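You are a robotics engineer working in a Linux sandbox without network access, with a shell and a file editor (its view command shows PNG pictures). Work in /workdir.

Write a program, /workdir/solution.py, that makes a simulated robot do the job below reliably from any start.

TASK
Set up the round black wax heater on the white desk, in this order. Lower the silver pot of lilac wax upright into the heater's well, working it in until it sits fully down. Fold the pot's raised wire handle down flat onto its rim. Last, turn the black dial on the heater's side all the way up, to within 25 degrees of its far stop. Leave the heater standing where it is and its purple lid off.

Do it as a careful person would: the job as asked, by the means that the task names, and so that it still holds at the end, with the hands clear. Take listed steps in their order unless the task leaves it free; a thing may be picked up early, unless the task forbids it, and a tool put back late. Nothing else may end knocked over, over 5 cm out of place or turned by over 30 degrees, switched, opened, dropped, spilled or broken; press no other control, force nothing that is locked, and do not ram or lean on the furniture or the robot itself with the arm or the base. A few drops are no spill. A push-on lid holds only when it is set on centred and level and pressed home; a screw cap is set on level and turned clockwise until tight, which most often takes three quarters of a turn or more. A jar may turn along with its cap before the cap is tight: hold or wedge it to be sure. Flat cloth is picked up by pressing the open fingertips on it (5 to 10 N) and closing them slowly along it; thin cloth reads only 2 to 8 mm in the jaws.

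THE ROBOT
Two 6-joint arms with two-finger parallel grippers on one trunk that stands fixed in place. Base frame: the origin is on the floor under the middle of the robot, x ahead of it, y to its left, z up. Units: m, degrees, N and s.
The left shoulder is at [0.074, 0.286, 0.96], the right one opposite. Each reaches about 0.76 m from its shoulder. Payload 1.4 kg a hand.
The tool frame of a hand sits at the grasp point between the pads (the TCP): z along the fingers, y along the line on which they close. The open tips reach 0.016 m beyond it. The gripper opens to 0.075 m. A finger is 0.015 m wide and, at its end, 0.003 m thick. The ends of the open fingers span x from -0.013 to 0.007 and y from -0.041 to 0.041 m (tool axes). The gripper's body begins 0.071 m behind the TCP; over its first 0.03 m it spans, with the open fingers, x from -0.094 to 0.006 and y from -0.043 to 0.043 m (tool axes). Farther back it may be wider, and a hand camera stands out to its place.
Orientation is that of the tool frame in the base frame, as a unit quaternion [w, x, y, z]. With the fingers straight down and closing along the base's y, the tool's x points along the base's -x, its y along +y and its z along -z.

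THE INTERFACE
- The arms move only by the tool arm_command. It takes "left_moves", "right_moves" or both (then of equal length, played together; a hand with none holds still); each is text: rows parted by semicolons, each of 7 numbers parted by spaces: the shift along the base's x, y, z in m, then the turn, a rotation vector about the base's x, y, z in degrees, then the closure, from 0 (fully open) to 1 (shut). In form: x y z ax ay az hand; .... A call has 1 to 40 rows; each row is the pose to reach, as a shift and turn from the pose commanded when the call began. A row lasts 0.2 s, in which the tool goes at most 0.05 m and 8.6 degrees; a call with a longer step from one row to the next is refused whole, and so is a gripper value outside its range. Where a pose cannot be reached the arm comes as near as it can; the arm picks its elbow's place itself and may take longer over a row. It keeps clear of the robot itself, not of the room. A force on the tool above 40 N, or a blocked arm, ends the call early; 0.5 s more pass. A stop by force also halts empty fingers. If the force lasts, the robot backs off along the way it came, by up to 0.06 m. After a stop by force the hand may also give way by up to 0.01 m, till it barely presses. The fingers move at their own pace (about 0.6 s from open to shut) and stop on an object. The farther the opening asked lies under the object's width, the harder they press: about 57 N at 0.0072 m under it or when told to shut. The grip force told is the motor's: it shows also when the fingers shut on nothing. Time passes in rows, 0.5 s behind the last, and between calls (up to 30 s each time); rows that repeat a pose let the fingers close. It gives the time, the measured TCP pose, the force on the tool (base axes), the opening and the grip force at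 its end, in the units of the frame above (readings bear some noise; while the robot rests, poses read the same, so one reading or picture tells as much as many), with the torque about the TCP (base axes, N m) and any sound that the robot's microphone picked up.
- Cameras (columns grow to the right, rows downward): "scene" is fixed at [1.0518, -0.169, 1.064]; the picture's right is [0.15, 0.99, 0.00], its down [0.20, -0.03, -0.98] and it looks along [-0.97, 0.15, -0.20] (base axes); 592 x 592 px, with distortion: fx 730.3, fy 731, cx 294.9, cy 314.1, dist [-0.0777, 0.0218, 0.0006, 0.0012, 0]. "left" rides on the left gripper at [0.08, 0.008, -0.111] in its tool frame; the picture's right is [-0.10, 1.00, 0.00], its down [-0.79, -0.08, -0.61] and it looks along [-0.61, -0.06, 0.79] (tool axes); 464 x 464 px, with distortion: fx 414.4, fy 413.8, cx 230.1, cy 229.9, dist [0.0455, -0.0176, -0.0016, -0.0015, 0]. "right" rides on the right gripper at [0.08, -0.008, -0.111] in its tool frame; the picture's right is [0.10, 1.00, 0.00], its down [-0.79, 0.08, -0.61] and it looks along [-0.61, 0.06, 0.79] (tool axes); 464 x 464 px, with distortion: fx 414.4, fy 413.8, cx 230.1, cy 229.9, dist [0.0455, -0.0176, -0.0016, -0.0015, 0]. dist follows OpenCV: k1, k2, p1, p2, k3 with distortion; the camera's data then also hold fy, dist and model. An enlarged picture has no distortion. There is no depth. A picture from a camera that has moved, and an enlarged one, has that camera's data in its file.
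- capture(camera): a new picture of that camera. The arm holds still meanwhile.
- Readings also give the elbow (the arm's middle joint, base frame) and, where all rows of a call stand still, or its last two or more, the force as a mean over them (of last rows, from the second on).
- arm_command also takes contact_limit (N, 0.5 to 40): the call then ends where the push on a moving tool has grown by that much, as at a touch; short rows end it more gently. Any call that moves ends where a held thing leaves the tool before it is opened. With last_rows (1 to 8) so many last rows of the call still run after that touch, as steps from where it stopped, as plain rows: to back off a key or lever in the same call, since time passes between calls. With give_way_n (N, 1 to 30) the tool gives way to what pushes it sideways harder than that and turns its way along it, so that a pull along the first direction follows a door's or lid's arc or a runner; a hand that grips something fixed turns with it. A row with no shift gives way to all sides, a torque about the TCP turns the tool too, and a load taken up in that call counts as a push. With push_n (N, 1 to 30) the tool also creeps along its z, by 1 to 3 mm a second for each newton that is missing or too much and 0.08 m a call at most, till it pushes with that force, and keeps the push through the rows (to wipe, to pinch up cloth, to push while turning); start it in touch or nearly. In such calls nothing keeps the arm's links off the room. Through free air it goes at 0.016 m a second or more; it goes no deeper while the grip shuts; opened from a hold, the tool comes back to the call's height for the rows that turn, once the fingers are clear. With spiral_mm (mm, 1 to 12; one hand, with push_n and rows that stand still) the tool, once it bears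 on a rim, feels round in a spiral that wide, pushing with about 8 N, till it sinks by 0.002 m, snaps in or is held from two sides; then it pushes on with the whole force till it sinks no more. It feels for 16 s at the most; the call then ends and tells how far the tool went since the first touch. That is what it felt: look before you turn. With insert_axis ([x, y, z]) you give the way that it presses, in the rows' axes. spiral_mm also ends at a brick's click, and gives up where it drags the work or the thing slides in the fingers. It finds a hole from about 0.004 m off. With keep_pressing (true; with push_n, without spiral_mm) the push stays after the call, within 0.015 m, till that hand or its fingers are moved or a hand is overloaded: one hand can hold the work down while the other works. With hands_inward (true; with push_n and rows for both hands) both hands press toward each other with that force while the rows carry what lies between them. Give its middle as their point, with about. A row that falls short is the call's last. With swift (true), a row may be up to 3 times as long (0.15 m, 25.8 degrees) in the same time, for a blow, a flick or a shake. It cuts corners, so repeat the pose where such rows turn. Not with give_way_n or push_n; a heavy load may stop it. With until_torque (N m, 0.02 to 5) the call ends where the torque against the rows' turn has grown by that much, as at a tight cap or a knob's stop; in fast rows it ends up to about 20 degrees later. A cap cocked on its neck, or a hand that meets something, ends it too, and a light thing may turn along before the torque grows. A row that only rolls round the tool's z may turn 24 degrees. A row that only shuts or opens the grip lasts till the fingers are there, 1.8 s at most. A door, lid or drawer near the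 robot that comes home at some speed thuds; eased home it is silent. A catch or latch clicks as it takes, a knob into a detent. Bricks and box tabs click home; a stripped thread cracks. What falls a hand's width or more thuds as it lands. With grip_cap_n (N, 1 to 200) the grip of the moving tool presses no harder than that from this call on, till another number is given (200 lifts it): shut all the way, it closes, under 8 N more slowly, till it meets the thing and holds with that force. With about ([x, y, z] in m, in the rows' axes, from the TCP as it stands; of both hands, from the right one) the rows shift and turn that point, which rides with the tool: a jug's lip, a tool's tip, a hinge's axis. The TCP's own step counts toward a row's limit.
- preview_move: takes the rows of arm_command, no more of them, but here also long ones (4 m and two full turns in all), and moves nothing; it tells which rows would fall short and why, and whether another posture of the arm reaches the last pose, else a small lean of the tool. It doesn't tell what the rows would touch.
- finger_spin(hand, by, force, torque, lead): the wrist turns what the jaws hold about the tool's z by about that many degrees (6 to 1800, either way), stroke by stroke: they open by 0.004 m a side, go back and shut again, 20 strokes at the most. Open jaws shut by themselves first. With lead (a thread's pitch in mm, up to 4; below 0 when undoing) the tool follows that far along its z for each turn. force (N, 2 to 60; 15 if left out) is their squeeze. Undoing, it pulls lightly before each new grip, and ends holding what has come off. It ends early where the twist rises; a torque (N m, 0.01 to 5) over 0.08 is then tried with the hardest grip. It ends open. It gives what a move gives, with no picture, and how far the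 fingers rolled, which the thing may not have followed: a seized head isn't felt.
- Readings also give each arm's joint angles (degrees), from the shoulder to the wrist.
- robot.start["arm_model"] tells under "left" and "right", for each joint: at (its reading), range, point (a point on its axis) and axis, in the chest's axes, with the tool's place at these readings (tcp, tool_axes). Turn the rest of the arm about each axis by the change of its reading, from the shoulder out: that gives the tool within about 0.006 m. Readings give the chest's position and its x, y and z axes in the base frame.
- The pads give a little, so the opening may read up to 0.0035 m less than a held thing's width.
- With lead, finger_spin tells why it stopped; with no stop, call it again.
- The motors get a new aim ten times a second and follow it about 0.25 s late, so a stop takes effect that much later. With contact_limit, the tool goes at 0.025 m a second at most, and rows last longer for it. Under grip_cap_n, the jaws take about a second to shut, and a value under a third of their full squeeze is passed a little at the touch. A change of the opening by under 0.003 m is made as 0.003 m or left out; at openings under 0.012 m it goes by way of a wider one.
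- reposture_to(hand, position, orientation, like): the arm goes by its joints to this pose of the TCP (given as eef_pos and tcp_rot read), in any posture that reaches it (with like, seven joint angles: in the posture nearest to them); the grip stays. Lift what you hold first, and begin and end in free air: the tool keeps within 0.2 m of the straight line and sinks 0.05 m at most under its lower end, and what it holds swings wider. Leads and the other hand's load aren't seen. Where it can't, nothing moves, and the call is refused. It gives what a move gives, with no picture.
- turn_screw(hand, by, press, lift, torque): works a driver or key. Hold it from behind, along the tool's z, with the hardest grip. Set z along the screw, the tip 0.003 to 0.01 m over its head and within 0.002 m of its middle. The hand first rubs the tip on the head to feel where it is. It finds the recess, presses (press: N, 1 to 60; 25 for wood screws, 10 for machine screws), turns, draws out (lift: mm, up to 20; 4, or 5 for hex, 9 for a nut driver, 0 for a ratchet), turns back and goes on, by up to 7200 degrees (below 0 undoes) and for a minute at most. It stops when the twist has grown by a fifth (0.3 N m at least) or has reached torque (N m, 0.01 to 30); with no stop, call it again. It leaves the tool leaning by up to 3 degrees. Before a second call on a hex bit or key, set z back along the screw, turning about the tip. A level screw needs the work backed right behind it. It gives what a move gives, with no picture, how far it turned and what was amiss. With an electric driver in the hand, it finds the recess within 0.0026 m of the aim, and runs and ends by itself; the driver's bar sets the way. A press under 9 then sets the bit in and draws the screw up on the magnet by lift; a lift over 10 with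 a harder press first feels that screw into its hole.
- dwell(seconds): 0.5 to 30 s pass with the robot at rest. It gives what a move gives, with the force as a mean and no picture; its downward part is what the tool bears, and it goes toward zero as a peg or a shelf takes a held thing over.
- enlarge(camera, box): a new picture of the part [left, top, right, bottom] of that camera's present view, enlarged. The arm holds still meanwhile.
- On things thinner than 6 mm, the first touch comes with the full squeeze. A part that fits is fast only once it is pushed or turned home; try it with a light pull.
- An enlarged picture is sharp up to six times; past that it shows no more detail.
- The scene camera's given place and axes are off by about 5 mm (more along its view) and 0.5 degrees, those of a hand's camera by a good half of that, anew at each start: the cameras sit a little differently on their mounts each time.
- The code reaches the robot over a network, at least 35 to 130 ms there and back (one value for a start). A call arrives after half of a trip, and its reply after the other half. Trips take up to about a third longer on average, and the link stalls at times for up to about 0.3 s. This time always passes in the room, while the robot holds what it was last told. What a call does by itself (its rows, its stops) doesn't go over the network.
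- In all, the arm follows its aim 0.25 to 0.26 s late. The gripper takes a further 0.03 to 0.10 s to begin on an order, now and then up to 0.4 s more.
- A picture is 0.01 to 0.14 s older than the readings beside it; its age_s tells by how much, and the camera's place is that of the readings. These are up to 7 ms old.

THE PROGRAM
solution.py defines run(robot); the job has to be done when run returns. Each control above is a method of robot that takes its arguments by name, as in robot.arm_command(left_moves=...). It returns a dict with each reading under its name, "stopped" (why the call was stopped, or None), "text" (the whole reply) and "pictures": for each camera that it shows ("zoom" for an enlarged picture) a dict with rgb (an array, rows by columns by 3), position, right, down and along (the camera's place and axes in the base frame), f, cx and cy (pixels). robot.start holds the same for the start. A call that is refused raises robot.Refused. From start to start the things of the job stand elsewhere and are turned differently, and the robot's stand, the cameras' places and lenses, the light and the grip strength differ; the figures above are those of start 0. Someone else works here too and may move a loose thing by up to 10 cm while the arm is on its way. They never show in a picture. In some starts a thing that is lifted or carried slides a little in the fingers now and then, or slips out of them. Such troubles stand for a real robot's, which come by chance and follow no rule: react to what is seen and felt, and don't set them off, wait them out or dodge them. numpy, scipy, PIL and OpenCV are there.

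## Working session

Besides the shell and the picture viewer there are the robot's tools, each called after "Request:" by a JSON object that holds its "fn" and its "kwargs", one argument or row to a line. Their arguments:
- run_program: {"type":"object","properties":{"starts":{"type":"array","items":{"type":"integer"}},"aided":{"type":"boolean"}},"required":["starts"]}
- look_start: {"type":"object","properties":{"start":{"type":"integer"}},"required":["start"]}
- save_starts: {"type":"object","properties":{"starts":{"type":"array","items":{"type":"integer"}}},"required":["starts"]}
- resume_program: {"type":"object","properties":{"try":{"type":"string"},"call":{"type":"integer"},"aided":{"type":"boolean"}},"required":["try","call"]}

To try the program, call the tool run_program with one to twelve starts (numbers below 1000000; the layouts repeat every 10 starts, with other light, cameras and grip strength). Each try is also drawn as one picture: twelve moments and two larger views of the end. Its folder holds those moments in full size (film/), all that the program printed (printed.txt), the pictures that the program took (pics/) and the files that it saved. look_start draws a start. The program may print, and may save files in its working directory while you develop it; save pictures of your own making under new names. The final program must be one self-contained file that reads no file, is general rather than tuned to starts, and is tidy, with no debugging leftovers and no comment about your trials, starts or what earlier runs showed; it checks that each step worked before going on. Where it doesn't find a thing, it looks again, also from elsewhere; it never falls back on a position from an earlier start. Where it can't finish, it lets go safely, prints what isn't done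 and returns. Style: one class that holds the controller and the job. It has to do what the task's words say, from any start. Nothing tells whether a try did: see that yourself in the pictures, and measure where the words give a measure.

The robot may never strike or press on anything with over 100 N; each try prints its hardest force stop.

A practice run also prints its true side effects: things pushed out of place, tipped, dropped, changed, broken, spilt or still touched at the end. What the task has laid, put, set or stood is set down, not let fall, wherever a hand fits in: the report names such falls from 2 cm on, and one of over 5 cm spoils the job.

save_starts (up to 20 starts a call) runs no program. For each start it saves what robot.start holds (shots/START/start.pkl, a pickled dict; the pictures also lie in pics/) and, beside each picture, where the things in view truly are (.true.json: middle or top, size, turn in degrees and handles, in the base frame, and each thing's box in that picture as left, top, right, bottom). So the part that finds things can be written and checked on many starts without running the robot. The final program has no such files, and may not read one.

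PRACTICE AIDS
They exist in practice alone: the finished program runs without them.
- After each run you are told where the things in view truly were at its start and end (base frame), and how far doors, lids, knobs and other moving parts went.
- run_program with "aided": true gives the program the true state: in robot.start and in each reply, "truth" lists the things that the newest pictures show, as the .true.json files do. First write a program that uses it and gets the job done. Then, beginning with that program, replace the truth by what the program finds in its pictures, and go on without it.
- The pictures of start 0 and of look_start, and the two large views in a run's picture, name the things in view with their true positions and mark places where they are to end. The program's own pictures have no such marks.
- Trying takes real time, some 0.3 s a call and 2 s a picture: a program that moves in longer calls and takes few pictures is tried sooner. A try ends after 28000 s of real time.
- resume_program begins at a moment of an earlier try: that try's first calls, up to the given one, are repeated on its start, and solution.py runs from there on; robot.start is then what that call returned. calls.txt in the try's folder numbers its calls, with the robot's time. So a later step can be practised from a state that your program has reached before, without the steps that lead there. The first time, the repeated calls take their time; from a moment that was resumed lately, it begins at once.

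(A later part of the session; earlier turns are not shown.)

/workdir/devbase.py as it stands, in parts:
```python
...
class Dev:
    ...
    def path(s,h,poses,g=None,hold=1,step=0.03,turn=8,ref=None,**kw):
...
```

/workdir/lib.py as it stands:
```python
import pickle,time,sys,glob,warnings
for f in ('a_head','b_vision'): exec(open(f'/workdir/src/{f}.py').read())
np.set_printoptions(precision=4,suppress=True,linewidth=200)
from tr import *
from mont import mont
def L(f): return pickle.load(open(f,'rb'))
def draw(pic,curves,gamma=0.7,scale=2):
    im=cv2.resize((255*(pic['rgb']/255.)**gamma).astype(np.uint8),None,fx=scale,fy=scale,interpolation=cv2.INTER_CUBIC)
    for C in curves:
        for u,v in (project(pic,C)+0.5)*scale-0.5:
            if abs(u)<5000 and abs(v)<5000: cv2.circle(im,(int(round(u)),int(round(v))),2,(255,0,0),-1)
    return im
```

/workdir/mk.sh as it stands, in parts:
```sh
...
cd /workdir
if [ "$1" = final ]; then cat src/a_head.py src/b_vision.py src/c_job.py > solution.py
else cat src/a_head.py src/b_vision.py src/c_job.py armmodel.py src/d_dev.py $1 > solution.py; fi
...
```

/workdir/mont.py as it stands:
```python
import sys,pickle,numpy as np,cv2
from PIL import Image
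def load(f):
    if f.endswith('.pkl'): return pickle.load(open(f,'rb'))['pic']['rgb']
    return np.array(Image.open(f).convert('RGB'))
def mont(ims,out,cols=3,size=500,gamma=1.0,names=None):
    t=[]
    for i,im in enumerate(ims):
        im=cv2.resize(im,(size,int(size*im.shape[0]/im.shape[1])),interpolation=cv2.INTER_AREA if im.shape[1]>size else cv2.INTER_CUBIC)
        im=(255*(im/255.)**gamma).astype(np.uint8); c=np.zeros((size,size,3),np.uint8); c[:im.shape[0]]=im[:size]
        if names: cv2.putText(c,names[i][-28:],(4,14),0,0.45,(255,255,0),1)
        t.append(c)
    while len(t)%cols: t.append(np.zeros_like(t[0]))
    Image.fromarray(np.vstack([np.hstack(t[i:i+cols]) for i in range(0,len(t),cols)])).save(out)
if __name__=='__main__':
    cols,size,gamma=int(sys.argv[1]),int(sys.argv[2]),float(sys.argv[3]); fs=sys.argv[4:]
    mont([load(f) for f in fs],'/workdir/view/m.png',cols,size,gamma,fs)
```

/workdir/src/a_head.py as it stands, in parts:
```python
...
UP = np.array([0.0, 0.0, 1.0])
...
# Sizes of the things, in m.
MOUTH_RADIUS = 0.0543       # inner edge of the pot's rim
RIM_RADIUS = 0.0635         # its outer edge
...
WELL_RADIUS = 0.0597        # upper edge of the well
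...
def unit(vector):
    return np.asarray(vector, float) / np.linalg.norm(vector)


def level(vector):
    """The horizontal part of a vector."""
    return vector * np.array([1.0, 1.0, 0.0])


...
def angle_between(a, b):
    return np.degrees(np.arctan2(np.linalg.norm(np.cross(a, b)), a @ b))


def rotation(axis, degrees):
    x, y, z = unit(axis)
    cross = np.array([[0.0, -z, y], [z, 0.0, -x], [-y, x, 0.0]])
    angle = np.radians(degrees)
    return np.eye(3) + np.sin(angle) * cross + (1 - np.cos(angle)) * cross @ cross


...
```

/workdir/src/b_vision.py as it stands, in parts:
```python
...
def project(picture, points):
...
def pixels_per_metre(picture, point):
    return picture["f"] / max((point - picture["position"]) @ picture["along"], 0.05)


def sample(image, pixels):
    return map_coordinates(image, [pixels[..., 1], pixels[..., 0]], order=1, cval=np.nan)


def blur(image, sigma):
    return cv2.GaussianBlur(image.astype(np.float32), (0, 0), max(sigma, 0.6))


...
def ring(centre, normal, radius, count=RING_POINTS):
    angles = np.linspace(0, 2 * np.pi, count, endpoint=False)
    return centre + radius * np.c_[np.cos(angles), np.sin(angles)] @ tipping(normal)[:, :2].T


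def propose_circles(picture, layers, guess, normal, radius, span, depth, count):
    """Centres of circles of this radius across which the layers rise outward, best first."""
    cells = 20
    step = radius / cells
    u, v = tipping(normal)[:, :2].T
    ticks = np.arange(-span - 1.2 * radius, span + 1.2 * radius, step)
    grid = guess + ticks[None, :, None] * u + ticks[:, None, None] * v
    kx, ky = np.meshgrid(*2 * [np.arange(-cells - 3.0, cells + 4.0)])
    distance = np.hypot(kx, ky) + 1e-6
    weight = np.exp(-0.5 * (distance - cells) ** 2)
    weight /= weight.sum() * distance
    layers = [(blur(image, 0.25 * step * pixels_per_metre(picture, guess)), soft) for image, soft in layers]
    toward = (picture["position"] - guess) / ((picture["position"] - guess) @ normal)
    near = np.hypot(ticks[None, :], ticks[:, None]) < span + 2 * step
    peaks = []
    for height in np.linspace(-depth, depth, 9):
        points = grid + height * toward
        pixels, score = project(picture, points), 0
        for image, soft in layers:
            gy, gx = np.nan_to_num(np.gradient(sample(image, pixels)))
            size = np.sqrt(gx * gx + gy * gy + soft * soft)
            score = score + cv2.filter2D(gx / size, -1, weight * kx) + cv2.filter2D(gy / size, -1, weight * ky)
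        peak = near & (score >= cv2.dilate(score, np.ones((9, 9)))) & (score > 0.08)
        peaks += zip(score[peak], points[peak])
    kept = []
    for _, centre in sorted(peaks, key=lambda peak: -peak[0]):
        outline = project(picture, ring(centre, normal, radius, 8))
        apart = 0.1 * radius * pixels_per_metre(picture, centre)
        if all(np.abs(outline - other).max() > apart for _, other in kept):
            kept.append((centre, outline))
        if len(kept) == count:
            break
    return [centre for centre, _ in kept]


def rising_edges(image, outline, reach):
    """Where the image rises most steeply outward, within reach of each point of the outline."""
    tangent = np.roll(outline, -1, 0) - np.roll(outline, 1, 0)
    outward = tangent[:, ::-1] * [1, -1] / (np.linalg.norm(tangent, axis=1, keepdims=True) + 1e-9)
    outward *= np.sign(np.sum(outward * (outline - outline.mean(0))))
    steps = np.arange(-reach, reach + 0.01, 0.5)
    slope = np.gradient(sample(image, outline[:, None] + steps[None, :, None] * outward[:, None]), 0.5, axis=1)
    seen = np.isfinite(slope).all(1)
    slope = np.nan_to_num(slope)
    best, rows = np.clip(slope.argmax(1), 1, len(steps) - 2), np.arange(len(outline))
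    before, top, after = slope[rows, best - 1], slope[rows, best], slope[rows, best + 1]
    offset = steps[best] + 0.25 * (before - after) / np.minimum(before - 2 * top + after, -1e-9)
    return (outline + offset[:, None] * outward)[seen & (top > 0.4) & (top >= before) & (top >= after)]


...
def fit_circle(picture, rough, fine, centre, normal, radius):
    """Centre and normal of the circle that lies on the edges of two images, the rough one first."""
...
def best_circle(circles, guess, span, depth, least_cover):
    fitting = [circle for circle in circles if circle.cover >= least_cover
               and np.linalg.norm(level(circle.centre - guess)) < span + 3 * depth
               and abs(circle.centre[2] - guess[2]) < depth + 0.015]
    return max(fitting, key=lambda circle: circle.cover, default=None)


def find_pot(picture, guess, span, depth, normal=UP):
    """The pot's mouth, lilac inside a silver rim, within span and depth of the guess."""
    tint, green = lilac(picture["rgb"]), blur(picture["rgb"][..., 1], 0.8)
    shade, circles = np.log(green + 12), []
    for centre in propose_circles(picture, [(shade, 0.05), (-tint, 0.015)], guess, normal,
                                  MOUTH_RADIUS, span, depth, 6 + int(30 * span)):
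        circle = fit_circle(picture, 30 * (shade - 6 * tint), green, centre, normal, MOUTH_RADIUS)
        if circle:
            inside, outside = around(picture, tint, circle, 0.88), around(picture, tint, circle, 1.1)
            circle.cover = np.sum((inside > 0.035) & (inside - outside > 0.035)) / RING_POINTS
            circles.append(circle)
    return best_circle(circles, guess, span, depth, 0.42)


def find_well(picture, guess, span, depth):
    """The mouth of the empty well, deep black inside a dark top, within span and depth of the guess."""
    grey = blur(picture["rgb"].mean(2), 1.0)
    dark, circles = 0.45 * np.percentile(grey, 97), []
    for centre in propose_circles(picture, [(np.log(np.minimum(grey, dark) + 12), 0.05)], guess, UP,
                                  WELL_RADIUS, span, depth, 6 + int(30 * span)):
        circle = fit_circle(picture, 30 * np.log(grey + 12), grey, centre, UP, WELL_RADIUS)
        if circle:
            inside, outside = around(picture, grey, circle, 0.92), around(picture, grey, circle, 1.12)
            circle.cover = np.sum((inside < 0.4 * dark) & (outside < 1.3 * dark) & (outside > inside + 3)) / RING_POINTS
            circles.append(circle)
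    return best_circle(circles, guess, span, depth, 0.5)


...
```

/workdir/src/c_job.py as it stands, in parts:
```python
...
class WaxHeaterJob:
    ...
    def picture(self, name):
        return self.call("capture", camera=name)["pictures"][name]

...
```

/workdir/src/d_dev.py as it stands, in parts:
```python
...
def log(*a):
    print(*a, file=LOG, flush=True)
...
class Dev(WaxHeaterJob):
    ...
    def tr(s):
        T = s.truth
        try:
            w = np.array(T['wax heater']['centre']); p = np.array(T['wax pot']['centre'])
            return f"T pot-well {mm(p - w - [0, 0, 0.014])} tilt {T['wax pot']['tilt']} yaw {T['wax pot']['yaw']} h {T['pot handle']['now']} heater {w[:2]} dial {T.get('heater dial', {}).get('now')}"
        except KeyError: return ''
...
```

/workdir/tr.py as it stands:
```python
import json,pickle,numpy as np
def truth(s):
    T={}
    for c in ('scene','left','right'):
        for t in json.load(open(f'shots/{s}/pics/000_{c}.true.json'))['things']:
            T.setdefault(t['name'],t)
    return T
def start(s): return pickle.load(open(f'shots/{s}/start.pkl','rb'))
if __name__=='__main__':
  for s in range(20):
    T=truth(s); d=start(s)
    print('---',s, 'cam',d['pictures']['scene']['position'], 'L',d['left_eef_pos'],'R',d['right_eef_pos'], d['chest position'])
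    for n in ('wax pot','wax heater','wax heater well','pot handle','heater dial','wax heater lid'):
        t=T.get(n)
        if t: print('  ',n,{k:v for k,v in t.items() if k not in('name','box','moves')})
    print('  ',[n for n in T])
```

View /workdir/view/m.png

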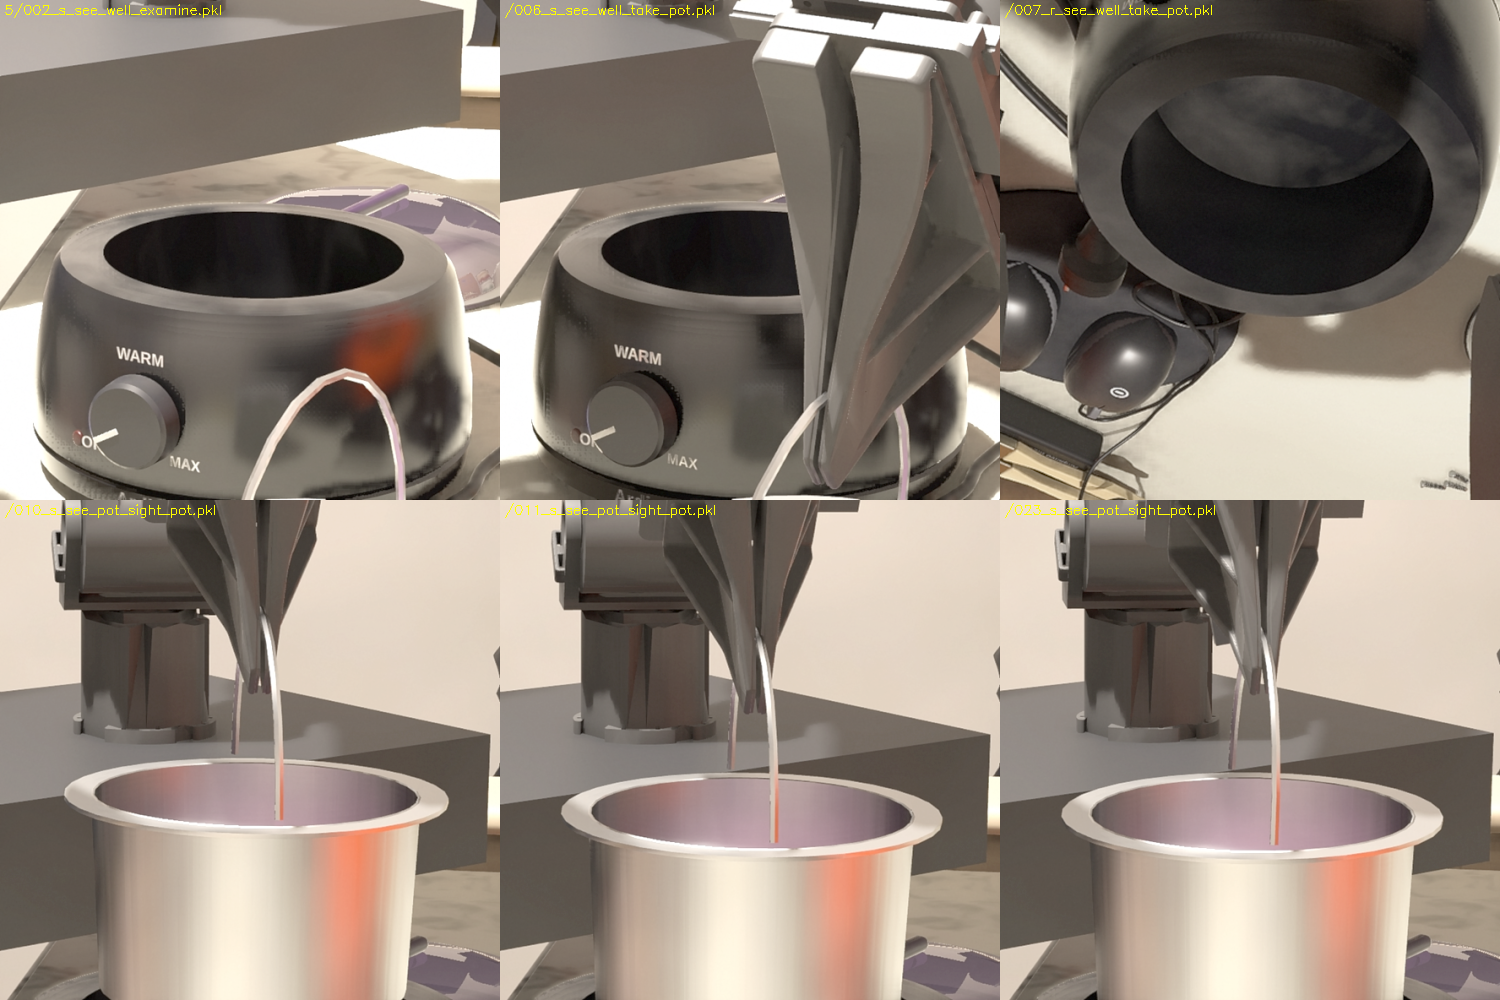

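```bash
cd /workdir && cp src/b_vision.py /tmp/b_old.py && python3 - <<'E'
s=open('src/b_vision.py').read()
a=s.index('def propose_circles'); b=s.index('def rising_edges')
new='''def propose_circles(picture, layers, guess, normal, radius, span, depth, count):
    """Centre and normal of circles of this radius across which the layers rise outward, best first.

    Seen from low down, a circle's outline changes much with its height and pitch, so both are tried.
    """
    cells = 20
    step = radius / cells
    ticks = np.arange(-span - 1.2 * radius, span + 1.2 * radius, step)
    near = np.hypot(ticks[None, :], ticks[:, None]) < span + 2 * step
    kx, ky = np.meshgrid(*2 * [np.arange(-cells - 3.0, cells + 4.0)])
    distance = np.hypot(kx, ky) + 1e-6
    weight = np.exp(-0.5 * (distance - cells) ** 2)
    weight /= weight.sum() * distance
    layers = [(blur(image, 0.25 * step * pixels_per_metre(picture, guess)), soft) for image, soft in layers]
    eye = picture["position"] - guess
    u = unit(np.cross(normal, eye))
    slope = np.tan(np.radians(np.clip(90 - angle_between(eye, normal), 10, 80)))
    pitches = np.linspace(-5, 5, 2 * min(int(0.9 / slope + 0.5), 3) + 1) if span < 0.2 and slope < 1.8 else [0.0]
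    heights = np.linspace(-depth, depth, np.clip(int(2 * depth / (0.05 * abs(eye @ normal))) + 2, 3, 17))
    peaks = []
    for pitch in pitches:
        pitched = rotation(u, pitch) @ normal
        grid = guess + ticks[None, :, None] * u + ticks[:, None, None] * np.cross(pitched, u)
        for height in heights:
            points = grid + height * pitched
            pixels, score = project(picture, points), 0
            for image, soft in layers:
                gy, gx = np.nan_to_num(np.gradient(sample(image, pixels)))
                size = np.sqrt(gx * gx + gy * gy + soft * soft)
                score = score + cv2.filter2D(gx / size, -1, weight * kx) + cv2.filter2D(gy / size, -1, weight * ky)
            peak = near & (score >= cv2.dilate(score, np.ones((9, 9)))) & (score > 0.08)
            peaks += [(value, centre, pitched) for value, centre in zip(score[peak], points[peak])]
    kept = []
    for _, centre, pitched in sorted(peaks, key=lambda peak: -peak[0]):
        outline = project(picture, ring(centre, pitched, radius, 8))
        apart = 0.1 * radius * pixels_per_metre(picture, centre)
        if all(np.abs(outline - other).max() > apart for _, _, other in kept):
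            kept.append((centre, pitched, outline))
        if len(kept) == count:
            break
    return [(centre, pitched) for centre, pitched, _ in kept]


'''
s=s[:a]+new+s[b:]
s=s.replace('''    for centre in propose_circles(picture, [(shade, 0.05), (-tint, 0.015)], guess, normal,
                                  MOUTH_RADIUS, span, depth, 6 + int(30 * span)):
        circle = fit_circle(picture, 30 * (shade - 6 * tint), green, centre, normal, MOUTH_RADIUS)''','''    for proposal in propose_circles(picture, [(shade, 0.05), (-tint, 0.015)], guess, normal,
                                    MOUTH_RADIUS, span, depth, 6 + int(30 * span)):
        circle = fit_circle(picture, 30 * (shade - 6 * tint), green, *proposal, MOUTH_RADIUS)''')
s=s.replace('''    for centre in propose_circles(picture, [(np.log(np.minimum(grey, dark) + 12), 0.05)], guess, UP,
                                  WELL_RADIUS, span, depth, 6 + int(30 * span)):
        circle = fit_circle(picture, 30 * np.log(grey + 12), grey, centre, UP, WELL_RADIUS)''','''    for proposal in propose_circles(picture, [(np.log(np.minimum(grey, dark) + 12), 0.05)], guess, UP,
                                    WELL_RADIUS, span, depth, 6 + int(30 * span)):
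        circle = fit_circle(picture, 30 * np.log(grey + 12), grey, *proposal, WELL_RADIUS)''')
s=s.replace('''               and np.linalg.norm(level(circle.centre - guess)) < span + 3 * depth
''','''               and np.linalg.norm(level(circle.centre - guess)) < span + 0.02
''')
open('src/b_vision.py','w').write(s)
h=open('src/a_head.py').read().replace('MOUTH_RADIUS = 0.0543','MOUTH_RADIUS = 0.0538')
open('src/a_head.py','w').write(h)
E
cat > t12.py <<'E'
from lib import *
import os
from multiprocessing import Pool
warnings.simplefilter('ignore'); cv2.setNumThreads(1)
def one(f):
    d=L(f); pic=d['pic']; tr=d['truth']; rng=np.random.default_rng(abs(hash(os.path.basename(f)[:3]))%1000*0+int(os.path.basename(f)[:3]))
    well='see_well' in f
    k='wax heater' if well else 'wax pot'
    if k not in tr: return None
    T=np.array(tr[k]['centre'])+[0,0,.044 if well else .033]
    if 'sight_pot' in f and np.linalg.norm((T-np.array(tr['wax heater']['centre']))[:2])>0.05: return None
    g=T+rng.uniform(-.01,.01,3)
    t=time.process_time()
    c=(find_well if well else find_pot)(pic,g,0.05,0.04)
    t=time.process_time()-t
    return f,c and (c.cover,(c.centre-T)*1e3,np.degrees(c.normal[:2]),((c.centre-T)@unit(T-pic['position']))*1e3),t,90-angle_between(pic['position']-T,UP)
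if __name__=='__main__':
    fs=sorted(sum([glob.glob(p) for p in sys.argv[1:]],[]))
    with Pool(2) as p: R=[r for r in p.map(one,fs,4) if r]
    pickle.dump(R,open('/tmp/t12.pkl','wb'))
    print(len(R),'none',sum(r[1] is None for r in R),'time',np.mean([r[2] for r in R]))
    for f,c,t,e in R:
        if c is None or c[0]<0.6: print(f,c and (round(c[0],2),c[1].round(1),c[2].round(1)),'elev %.0f'%e)
E
time python3 t12.py 'runs/00[89]*/*see_pot*.pkl' 'runs/00[89]*/*see_well*.pkl'
```

```text
241 none 11 time 0.33547589337759337
runs/008_start10/006_s_see_well_take_pot.pkl (np.float64(0.52), array([ 8. ,  2.4, -2.6]), array([-0.2,  0.1])) elev 21
runs/008_start10/008_s_see_pot_sight_pot.pkl None elev 13
runs/008_start10/010_s_see_pot_sight_pot.pkl (np.float64(0.42), array([ 5.9,  3.7, -3.8]), array([-0.2,  0.2])) elev 15
runs/008_start10/012_s_see_pot_sight_pot.pkl (np.float64(0.52), array([ 5.7,  3.7, -3. ]), array([-0.2,  0. ])) elev 16
runs/008_start4/005_l_see_pot_take_pot.pkl (np.float64(0.48), array([-14.3, -20.8,   6.4]), array([1.7, 3.1])) elev 33
runs/008_start4/008_s_see_pot_sight_pot.pkl None elev 11
runs/008_start4/022_s_see_pot_sight_pot.pkl (np.float64(0.52), array([12.9, -5.9,  2.4]), array([0. , 0.1])) elev 17
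runs/009_start20/006_s_see_well_take_pot.pkl (np.float64(0.51), array([-1.3,  4.2,  5. ]), array([-0.6, -0.9])) elev 26
runs/009_start22/006_s_see_well_take_pot.pkl None elev 25
runs/009_start23/006_s_see_well_take_pot.pkl (np.float64(0.59), array([-0.4,  2.4, -9. ]), array([0.2, 0.7])) elev 30
runs/009_start25/008_s_see_pot_sight_pot.pkl (np.float64(0.55), array([ 1.5,  7.8, -6.8]), array([-1.8,  1.5])) elev 10
runs/009_start25/036_s_see_well_take_pot.pkl None elev 16
runs/009_start26/005_l_see_pot_take_pot.pkl None elev 29
runs/009_start26/009_l_see_pot_take_pot.pkl None elev 29
runs/009_start26/013_l_see_pot_take_pot.pkl None elev 29
runs/009_start26/017_l_see_pot_take_pot.pkl None elev 29
runs/009_start26/021_l_see_pot_take_pot.pkl None elev 29
runs/009_start27/006_s_see_well_take_pot.pkl None elev 28
runs/009_start29/006_s_see_well_take_pot.pkl None elev 28
real	0m41.472s
user	1m21.456s
sys	0m0.389s
```

```bash
cd /workdir && cat > t13.py <<'E'
from lib import *
R=L('/tmp/t12.pkl')
runs=sorted({r[0].split('/')[1] for r in R})
for run in runs:
    for cam in 'slr':
        W=[r[1] for r in R if run in r[0] and f'_{cam}_see_well' in r[0] and r[1] and r[1][0]>0.7]
        P=[r[1] for r in R if run in r[0] and f'_{cam}_see_pot_sight' in r[0] and r[1] and r[1][0]>0.7]
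        if W and P:
            print(run,cam,'well',W[0][1].round(1),'%.1f'%W[0][3],W[0][2].round(1),'cov %.2f'%W[0][0],'| pot last',P[-1][1].round(1),'%.1f'%P[-1][3],P[-1][2].round(1),'| depth all',np.round([p[3] for p in P][-7:],1))
E
python3 t13.py;  python3 mont.py 3 400 0.7 runs/008_start4/005*.pkl runs/008_start4/008*.pkl runs/008_start10/008*.pkl runs/008_start10/010*.pkl runs/009_start22/040*.pkl runs/009_start22/041*.pkl
```

```text
008_start10 s well [ 7.9  2.4 -2.7] -4.9 [-0.2  0.1] cov 0.84 | pot last [ 5.6  3.9 -3.4] -2.2 [-0.  0.] | depth all [-4.4 -2.2]
008_start10 l well [ -6.8  12.  -16.1] 0.8 [ 3.4 -2.2] cov 0.96 | pot last [ -7.1  13.5 -14.7] -1.4 [ 3.2 -2.6] | depth all [ 1.   1.5  1.3  0.8  2.  -1.4]
008_start4 s well [13.3 -6.9  2.8] -14.2 [0.1 0. ] cov 1.00 | pot last [11.9 -5.8  2.6] -12.4 [ 0.2 -0.1] | depth all [-12.7 -12.1 -12.4 -12.2 -12.8 -12.4]
008_start4 r well [4.4 6.3 7.6] 0.1 [ 0.7 -1.9] cov 0.84 | pot last [5.  6.  7.4] 0.1 [ 0.8 -1.9] | depth all [0.2 0.8 0.7 1.4 1.  1.5 0.1]
009_start20 s well [-0.7  3.3  6.1] -0.1 [ 0.1 -0.6] cov 1.00 | pot last [-1.3  4.1  5.6] 1.0 [ 0.1 -0.6] | depth all [0.8 1.  1.9 1.4 1.4 1.6 1. ]
009_start20 l well [ -7.   22.8 -10.2] -10.5 [ 3.7 -2.9] cov 0.96 | pot last [ -6.4  22.  -11.1] -9.3 [ 3.8 -2.8] | depth all [-10.4  -8.5  -8.9  -9.9  -9.3  -8.9  -9.3]
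009_start22 s well [-6.6 -8.7 -3.7] 1.8 [-0.2  0.4] cov 1.00 | pot last [-8.4 -8.1 -4.6] 3.8 [-0.1  0.2] | depth all [2.2 2.1 2.9 3.  3.2 3.  3.8]
009_start22 l well [ 12.8 -11.    8.3] 6.1 [-3.6  0.9] cov 0.96 | pot last [ 13.2 -12.6   7.6] 7.9 [-4.   1.2] | depth all [7.2 7.3 6.9 6.7 7.  7.7 7.9]
009_start23 s well [ 5.2 -2.2 -5.1] -2.3 [-0.2  0.4] cov 1.00 | pot last [ 3.5 -1.5 -5.6] -0.8 [-0.3 -0.6] | depth all [-1.1 -0.9 -1.2 -0.7 -0.8]
009_start23 l well [ 0.6 -2.5  8.8] -4.0 [-1.   0.4] cov 0.97 | pot last [ 0.6 -3.7  8.2] -2.7 [-1.3  0.7] | depth all [-2.8 -1.4 -2.2 -2.2 -2.4 -2.5 -2.7]
009_start25 s well [ 3.1  7.1 -6.3] 3.7 [-0.1  0. ] cov 0.88 | pot last [ 4.4  5.7 -5.9] 1.3 [ 1.3 -1.5] | depth all [2.6 3.  2.9 3.2 3.1 3.3 1.3]
009_start27 s well [-3.2  0.1 -0. ] 2.5 [0.1 0.5] cov 1.00 | pot last [-5.5  1.2 -1.3] 5.3 [0.2 0.5] | depth all [4.5 3.2 3.7 0.7 4.3 3.3 5.3]
009_start27 l well [-0.8 10.3 -2.5] -5.6 [3.4 0.9] cov 0.96 | pot last [-0.7  9.6 -3.3] -4.6 [2.9 1.1] | depth all [-6.3 -6.  -5.8 -5.  -4.9 -4.3 -4.6]
009_start29 s well [-0.5  6.2  6.6] 0.5 [ 0.3 -0.2] cov 0.94 | pot last [-1.8  6.7  5.6] 2.2 [ 0.4 -0.3] | depth all [2.7 2.4 3.  2.7 2.7 1.8 2.2]
009_start29 l well [ 3.8  8.7 -4.7] -1.7 [ 0.1 -1.3] cov 0.96 | pot last [ 4.5  6.8 -5.6] 0.4 [-0.3 -0.8] | depth all [-0.1  0.4 -0.7 -0.9 -0.8  0.3  0.4]
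```

View /workdir/view/m.png

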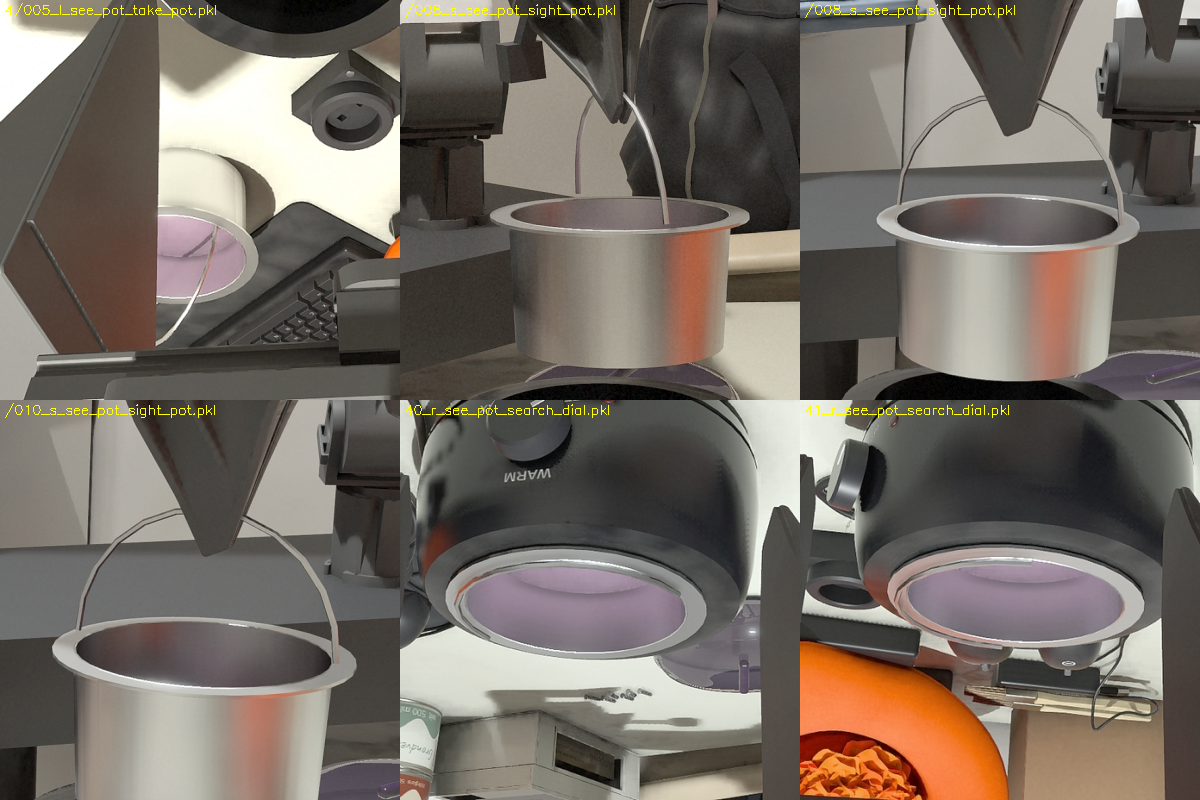

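```bash
cd /workdir/runs; grep -n "DIAL0" -A60 009_start29/log.txt | cut -c1-200; grep "DIAL\|HANDLE" 009_start23/log.txt | cut -c1-200
```

```text
93: DIAL0 right [ 0.461 -0.087  0.793] angle -120 score 0.49 az 109.5 T pot-well [3.0 1.0 0.0] tilt 0 yaw 39.0 h 4.7 heater [0.417 0.001] dial 0.0
94-#82 t122 r swing<turn_dial [ 0.481 -0.138  0.838] err [4.2 -3.1 3.6] [-0. -0. -0.] F [0.3, 0.2, 2.0] w 0.0558
95-#83 t123 r turn_dial<run [ 0.471 -0.118  0.795] err [-0.5 2.4 0.7] [ 0. -0.  1.] F [0.9, -0.9, 1.6] w 0.0558
96-  DIAL 029_r_see_dial_turn_dial ('[-7.4 -3.5 0.8]', 'angle -0 score 0.64') T pot-well [3.0 1.0 0.0] tilt 0 yaw 39.0 h 4.7 heater [0.417 0.001] dial 0.0
97-#85 t124 r turn_dial<run [ 0.453 -0.108  0.785] err [-4.9 -1.0 -9.9] [-0.  1.  0.] F [3.7, -0.4, -1.1] w 0.0558
98-  DIAL 030_r_see_dial_turn_dial ('[-0.0 1.5 -0.1]', 'angle -1 score 0.69') T pot-well [3.0 1.0 0.0] tilt 0 yaw 39.0 h 4.7 heater [0.417 0.001] dial 0.0
99-#87 t126 r turn_dial<run [ 0.454 -0.095  0.794] err [0.1 -0.2 -1.1] [-0.  0. -0.] F [1.4, -0.4, -3.3] w 0.0558
100-#88 t129 r GRIP 1.0 w 0.0328 15.6 moved [-0.2 0.0 0.3]
101-#89 t134 r turn_dial<run [ 0.452 -0.098  0.791] err [-4.1 -3.9 -3.8] [-2. -0.  0.] F [-6.7, -2.0, 0.2] w 0.0328
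102-#90 t135 r GRIP 0.25 w 0.0569 0.1 moved [4.9 2.7 6.0]
103-#91 t136 r turn_dial<run [ 0.463 -0.112  0.801] err [-0.4 1.8 3.5] [ 1. -0.  0.] F [-7.3, -1.1, -0.6] w 0.0569
104-#92 t139 r turn_dial<run [ 0.467 -0.121  0.796] err [2.6 1.8 1.1] [ 0. -0.  0.] F [1.4, 1.4, -0.1] w 0.0569
105-  DIAL 031_r_see_dial_turn_dial ('[-4.3 -2.8 -0.1]', 'angle 54 score 0.67') T pot-well [3.0 0.0 0.0] tilt 0 yaw 37.0 h 4.6 heater [0.415 0.   ] dial 56.1
106-#94 t140 r turn_dial<run [ 0.451 -0.111  0.789] err [-2.6 -2.4 -5.9] [-0.  1.  0.] F [3.8, 0.4, -2.2] w 0.0569
107-  DIAL 032_r_see_dial_turn_dial ('[-1.3 2.0 0.2]', 'angle 55 score 0.73') T pot-well [3.0 0.0 0.0] tilt 0 yaw 37.0 h 4.6 heater [0.415 0.   ] dial 56.1
108-#96 t142 r turn_dial<run [ 0.45  -0.095  0.795] err [1.0 -0.1 -0.3] [ 0. -0.  0.] F [1.6, 0.2, -3.6] w 0.0569
109-#97 t145 r GRIP 1.0 w 0.0328 15.3 moved [-1.1 0.1 -0.8]
110-#98 t149 r turn_dial<run [ 0.449 -0.098  0.791] err [-1.1 -3.5 -3.2] [-1. -1.  0.] F [-6.4, -2.1, 0.3] w 0.0328
111-#99 t150 r GRIP 0.25 w 0.0569 0.0 moved [1.3 2.1 3.4]
112-#100 t152 r turn_dial<run [ 0.457 -0.114  0.799] err [-0.8 0.7 4.1] [ 0.  0. -0.] F [-4.7, -0.5, 0.1] w 0.0569
113-#101 t155 r turn_dial<run [ 0.463 -0.12   0.798] err [3.8 3.0 3.1] [ 0. -0.  0.] F [0.9, 1.3, 0.1] w 0.0569
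114-  DIAL 033_r_see_dial_turn_dial ('[-0.2 -4.4 -0.4]', 'angle 114 score 0.65') T pot-well [3.0 0.0 0.0] tilt 0 yaw 37.0 h 4.6 heater [ 0.414 -0.002] dial 113.5
115-#103 t156 r turn_dial<run [ 0.453 -0.112  0.794] err [0.1 -1.3 -0.3] [ 0. -0.  0.] F [-0.6, -0.7, 2.8] w 0.0569
116-  DIAL 034_r_see_dial_turn_dial ('[-1.1 2.2 -0.1]', 'angle 114 score 0.70') T pot-well [3.0 0.0 0.0] tilt 0 yaw 37.0 h 4.6 heater [ 0.414 -0.002] dial 113.5
117-#105 t158 r turn_dial<run [ 0.447 -0.097  0.795] err [-0.5 0.6 0.3] [ 0. -0.  0.] F [1.5, -0.2, 0.5] w 0.0569
118-#106 t160 r GRIP 1.0 w 0.0331 15.1 moved [-1.1 -0.9 -0.8]
119-#107 t165 r turn_dial<run [ 0.448 -0.098  0.791] err [0.1 -1.4 -3.5] [-1. -0. -0.] F [-6.4, -0.8, -0.7] w 0.0331
120-#108 t166 r GRIP 0.25 w 0.0562 0.1 moved [-0.5 0.0 1.0]
121-#109 t167 r turn_dial<run [ 0.453 -0.114  0.797] err [-1.0 3.2 4.5] [ 0. -0.  0.] F [-6.2, -1.9, 0.0] w 0.0562
122-#110 t170 r turn_dial<run [ 0.46  -0.126  0.793] err [2.6 -0.4 -1.8] [0. 0. 0.] F [0.7, 0.2, 0.7] w 0.0562
123-  DIAL 035_r_see_dial_turn_dial ('[0.0 -3.6 0.3]', 'angle 168 score 0.69') T pot-well [2.0 0.0 0.0] tilt 0 yaw 36.0 h 4.5 heater [ 0.414 -0.003] dial 168.8
124-#112 t172 r turn_dial<run [ 0.449 -0.114  0.789] err [-2.3 -2.2 -5.9] [-0.  1.  0.] F [1.7, 0.0, -0.9] w 0.0562
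125-  DIAL 036_r_see_dial_turn_dial ('[-1.3 3.1 0.0]', 'angle 169 score 0.75') T pot-well [2.0 0.0 0.0] tilt 0 yaw 36.0 h 4.5 heater [ 0.414 -0.003] dial 168.8
126-#114 t173 r turn_dial<run [ 0.446 -0.098  0.794] err [0.1 -0.5 -0.8] [-0. -0.  0.] F [2.5, 0.4, -1.6] w 0.0562
127-#115 t176 r GRIP 1.0 w 0.0335 16.2 moved [-0.7 -0.8 -0.1]
128-#116 t180 r turn_dial<run [ 0.446 -0.1    0.792] err [-1.7 -2.0 -2.9] [-1. -1.  0.] F [-6.4, -2.1, 0.3] w 0.0335
129-#117 t182 r GRIP 0.25 w 0.0565 0.1 moved [2.8 2.0 3.4]
130-#118 t183 r turn_dial<run [ 0.453 -0.116  0.798] err [-2.5 1.8 2.6] [0. 0. 0.] F [-5.5, -0.4, -0.3] w 0.0565
131-#119 t186 r turn_dial<run [ 0.46  -0.125  0.798] err [4.2 1.2 3.5] [ 0. -0.  0.] F [1.3, 0.4, 1.1] w 0.0565
132-  DIAL 037_r_see_dial_turn_dial ('[-0.5 -6.6 0.2]', 'angle 221 score 0.67') T pot-well [3.0 0.0 0.0] tilt 0 yaw 36.0 h 4.5 heater [ 0.412 -0.004] dial 223.6
133-#121 t187 r turn_dial<run [ 0.449 -0.117  0.793] err [-0.6 -1.0 -1.7] [0. 0. 0.] F [1.1, 0.0, 0.7] w 0.0565
134-  DIAL 038_r_see_dial_turn_dial ('[-1.3 2.0 -0.0]', 'angle 221 score 0.70') T pot-well [3.0 0.0 0.0] tilt 0 yaw 36.0 h 4.5 heater [ 0.412 -0.004] dial 223.6
135-#123 t189 r turn_dial<run [ 0.443 -0.103  0.793] err [-0.9 -1.1 -2.0] [-0.  0.  0.] F [1.3, -0.5, -1.8] w 0.0565
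136-#124 t190 r settle<turn_dial [ 0.443 -0.102  0.794] err [-0.9 0.3 -1.4] [-0.  0. -0.] F [1.4, 1.2, -4.9] w 0.0565
137-#125 t193 r GRIP 1.0 w 0.0338 16.4 moved [0.3 0.1 0.3]
138-#126 t195 r turn_dial<run [ 0.443 -0.103  0.795] err [-1.8 -1.7 0.7] [-0. -0. -0.] F [-4.8, -0.9, -1.6] w 0.0338
139-#127 t196 r GRIP 0.25 w 0.0565 0.0 moved [0.3 0.3 0.3]
140-#128 t197 r turn_dial<run [ 0.449 -0.12   0.796] err [-0.2 1.6 0.7] [-0. -0. -0.] F [-3.6, 0.0, -0.4] w 0.0565
141-#129 t199 r turn_dial<run [ 0.458 -0.129  0.8  ] err [4.1 1.4 4.6] [-0. -0.  0.] F [-0.8, 0.5, 1.5] w 0.0565
142-  DIAL 039_r_see_dial_turn_dial ('[-1.3 -5.8 0.1]', 'angle 236 score 0.65') T pot-well [3.0 0.0 0.0] tilt 0 yaw 36.0 h 4.3 heater [ 0.41  -0.006] dial 240.0
143-#131 t200 r turn_dial<run [ 0.447 -0.12   0.796] err [0.2 -0.5 0.5] [ 0. -0.  0.] F [-0.3, -0.6, 1.4] w 0.0565
144-  DIAL 040_r_see_dial_turn_dial ('[-1.7 5.9 -0.4]', 'angle 240 score 0.68') T pot-well [3.0 0.0 0.0] tilt 0 yaw 36.0 h 4.3 heater [ 0.41  -0.006] dial 240.0
145-#133 t202 r turn_dial<run [ 0.451 -0.144  0.825] err [-4.9 0.2 -9.9] [-1.  1. -0.] F [-0.5, 1.3, -2.4] w 0.0565
146-#134 t203 l GRIP 0.0 w 0.0749 0.0 moved [0.0 0.0 0.0]
147-#135 t204 l swing<park [0.294 0.386 1.   ] err [-1.2 0.4 0.1] [ 0. -0.  0.] F [-0.7, 0.1, -0.2] w 0.0749
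148-#136 t205 r GRIP 0.0 w 0.0745 0.1 moved [0.4 0.4 0.6]
149-#137 t207 r withdraw<run [ 0.428 -0.203  0.875] err [4.2 -0.4 2.6] [ 0. -0. -0.] F [3.8, 1.6, -1.3] w 0.0745
150-#138 t214 r swing<park [ 0.293 -0.384  1.   ] err [-1.5 1.2 0.4] [-0.  0.  1.] F [-1.3, 1.2, -2.1] w 0.0745
 HANDLE yaw 46 lean -3.5 score 0.48 T pot-well [3.0 0.0 0.0] tilt 0 yaw 45.0 h 91.9 heater [0.382 0.037] dial 0.0
 HANDLE yaw 46 lean 14.5 score 0.59 T pot-well [3.0 0.0 0.0] tilt 0 yaw 45.0 h 74.9 heater [0.382 0.037] dial 0.0
 HANDLE yaw 132 lean -58.0 score 0.44 T pot-well [3.0 0.0 0.0] tilt 0 yaw 45.0 h 3.2 heater [0.382 0.037] dial 0.0
 HANDLE yaw 21 lean -50.0 score 0.50 T pot-well [3.0 0.0 0.0] tilt 0 yaw 45.0 h 3.2 heater [0.382 0.037] dial 0.0
 HANDLE yaw 20 lean 92.0 score 0.44 T pot-well [3.0 -1.0 0.0] tilt 0 yaw 45.0 h 3.2 heater [0.382 0.037] dial 0.0
 DIAL0 right [ 0.426 -0.048  0.789] angle -120 score 0.51 az 112.8 T pot-well [3.0 -1.0 0.0] tilt 0 yaw 45.0 h 3.2 heater [0.382 0.037] dial 0.0
  DIAL 030_r_see_dial_turn_dial ('[-4.1 -5.5 4.5]', 'angle -0 score 0.66') T pot-well [3.0 -1.0 0.0] tilt 0 yaw 45.0 h 3.2 heater [0.382 0.037] dial 0.0
  DIAL 031_r_see_dial_turn_dial ('[-2.2 6.6 -0.6]', 'angle -4 score 0.69') T pot-well [3.0 -1.0 0.0] tilt 0 yaw 45.0 h 3.2 heater [0.382 0.037] dial 0.0
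  DIAL 032_r_see_dial_turn_dial ('[-1.8 -10.7 0.5]', 'angle 57 score 0.70') T pot-well [2.0 0.0 0.0] tilt 0 yaw 44.0 h 3.1 heater [0.38  0.035] dial 55.3
  DIAL 033_r_see_dial_turn_dial ('[-2.3 8.4 -0.6]', 'angle 53 score 0.65') T pot-well [2.0 0.0 0.0] tilt 0 yaw 44.0 h 3.1 heater [0.38  0.035] dial 55.3
  DIAL 034_r_see_dial_turn_dial ('[0.4 -9.2 0.8]', 'angle 112 score 0.64') T pot-well [3.0 0.0 0.0] tilt 0 yaw 43.0 h 3.1 heater [0.378 0.035] dial 110.6
  DIAL 035_r_see_dial_turn_dial ('[-1.1 4.1 0.8]', 'angle 105 score 0.67') T pot-well [3.0 0.0 0.0] tilt 0 yaw 43.0 h 3.1 heater [0.378 0.035] dial 110.6
  DIAL 036_r_see_dial_turn_dial ('[-0.4 -3.7 -1.2]', 'angle 163 score 0.66') T pot-well [2.0 0.0 0.0] tilt 0 yaw 43.0 h 3.0 heater [0.378 0.034] dial 164.5
  DIAL 037_r_see_dial_turn_dial ('[-2.2 5.4 -0.0]', 'angle 165 score 0.69') T pot-well [2.0 0.0 0.0] tilt 0 yaw 43.0 h 3.0 heater [0.378 0.034] dial 164.5
  DIAL 038_r_see_dial_turn_dial ('[0.9 -7.1 0.1]', 'angle 212 score 0.67') T pot-well [2.0 0.0 0.0] tilt 0 yaw 43.0 h 3.0 heater [0.377 0.033] dial 218.6
  DIAL 039_r_see_dial_turn_dial ('[-2.5 6.8 -0.1]', 'angle 218 score 0.69') T pot-well [2.0 0.0 0.0] tilt 0 yaw 43.0 h 3.0 heater [0.377 0.033] dial 218.6
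  DIAL 040_r_see_dial_turn_dial ('[-0.1 -5.7 -0.2]', 'angle 234 score 0.62') T pot-well [2.0 0.0 0.0] tilt 0 yaw 42.0 h 2.9 heater [0.376 0.033] dial 237.4
  DIAL 041_r_see_dial_turn_dial ('[-1.1 0.4 0.5]', 'angle 232 score 0.67') T pot-well [2.0 0.0 0.0] tilt 0 yaw 42.0 h 2.9 heater [0.376 0.033] dial 237.4
  DIAL 042_r_see_dial_turn_dial ('[1.7 -2.1 0.3]', 'angle 235 score 0.61') T pot-well [3.0 0.0 0.0] tilt 0 yaw 42.0 h 2.9 heater [0.376 0.033] dial 240.0
  DIAL 043_r_see_dial_turn_dial ('[-1.0 1.9 -0.1]', 'angle 235 score 0.67') T pot-well [3.0 0.0 0.0] tilt 0 yaw 42.0 h 2.9 heater [0.376 0.033] dial 240.0
```

```bash
cd /workdir && ls runs/009_start23/*handle*; python3 mont.py 3 500 0.8 runs/009_start23/*handle*.pkl runs/009_start29/026*.pkl
```

```text
runs/009_start23/022_r_see_pot_see_handle.pkl
runs/009_start23/023_r_see_pot_see_handle.pkl
runs/009_start23/024_r_see_pot_see_handle.pkl
runs/009_start23/025_r_see_pot_see_handle.pkl
runs/009_start23/026_r_see_pot_see_handle.pkl
runs/009_start23/027_r_see_pot_see_handle.pkl
```

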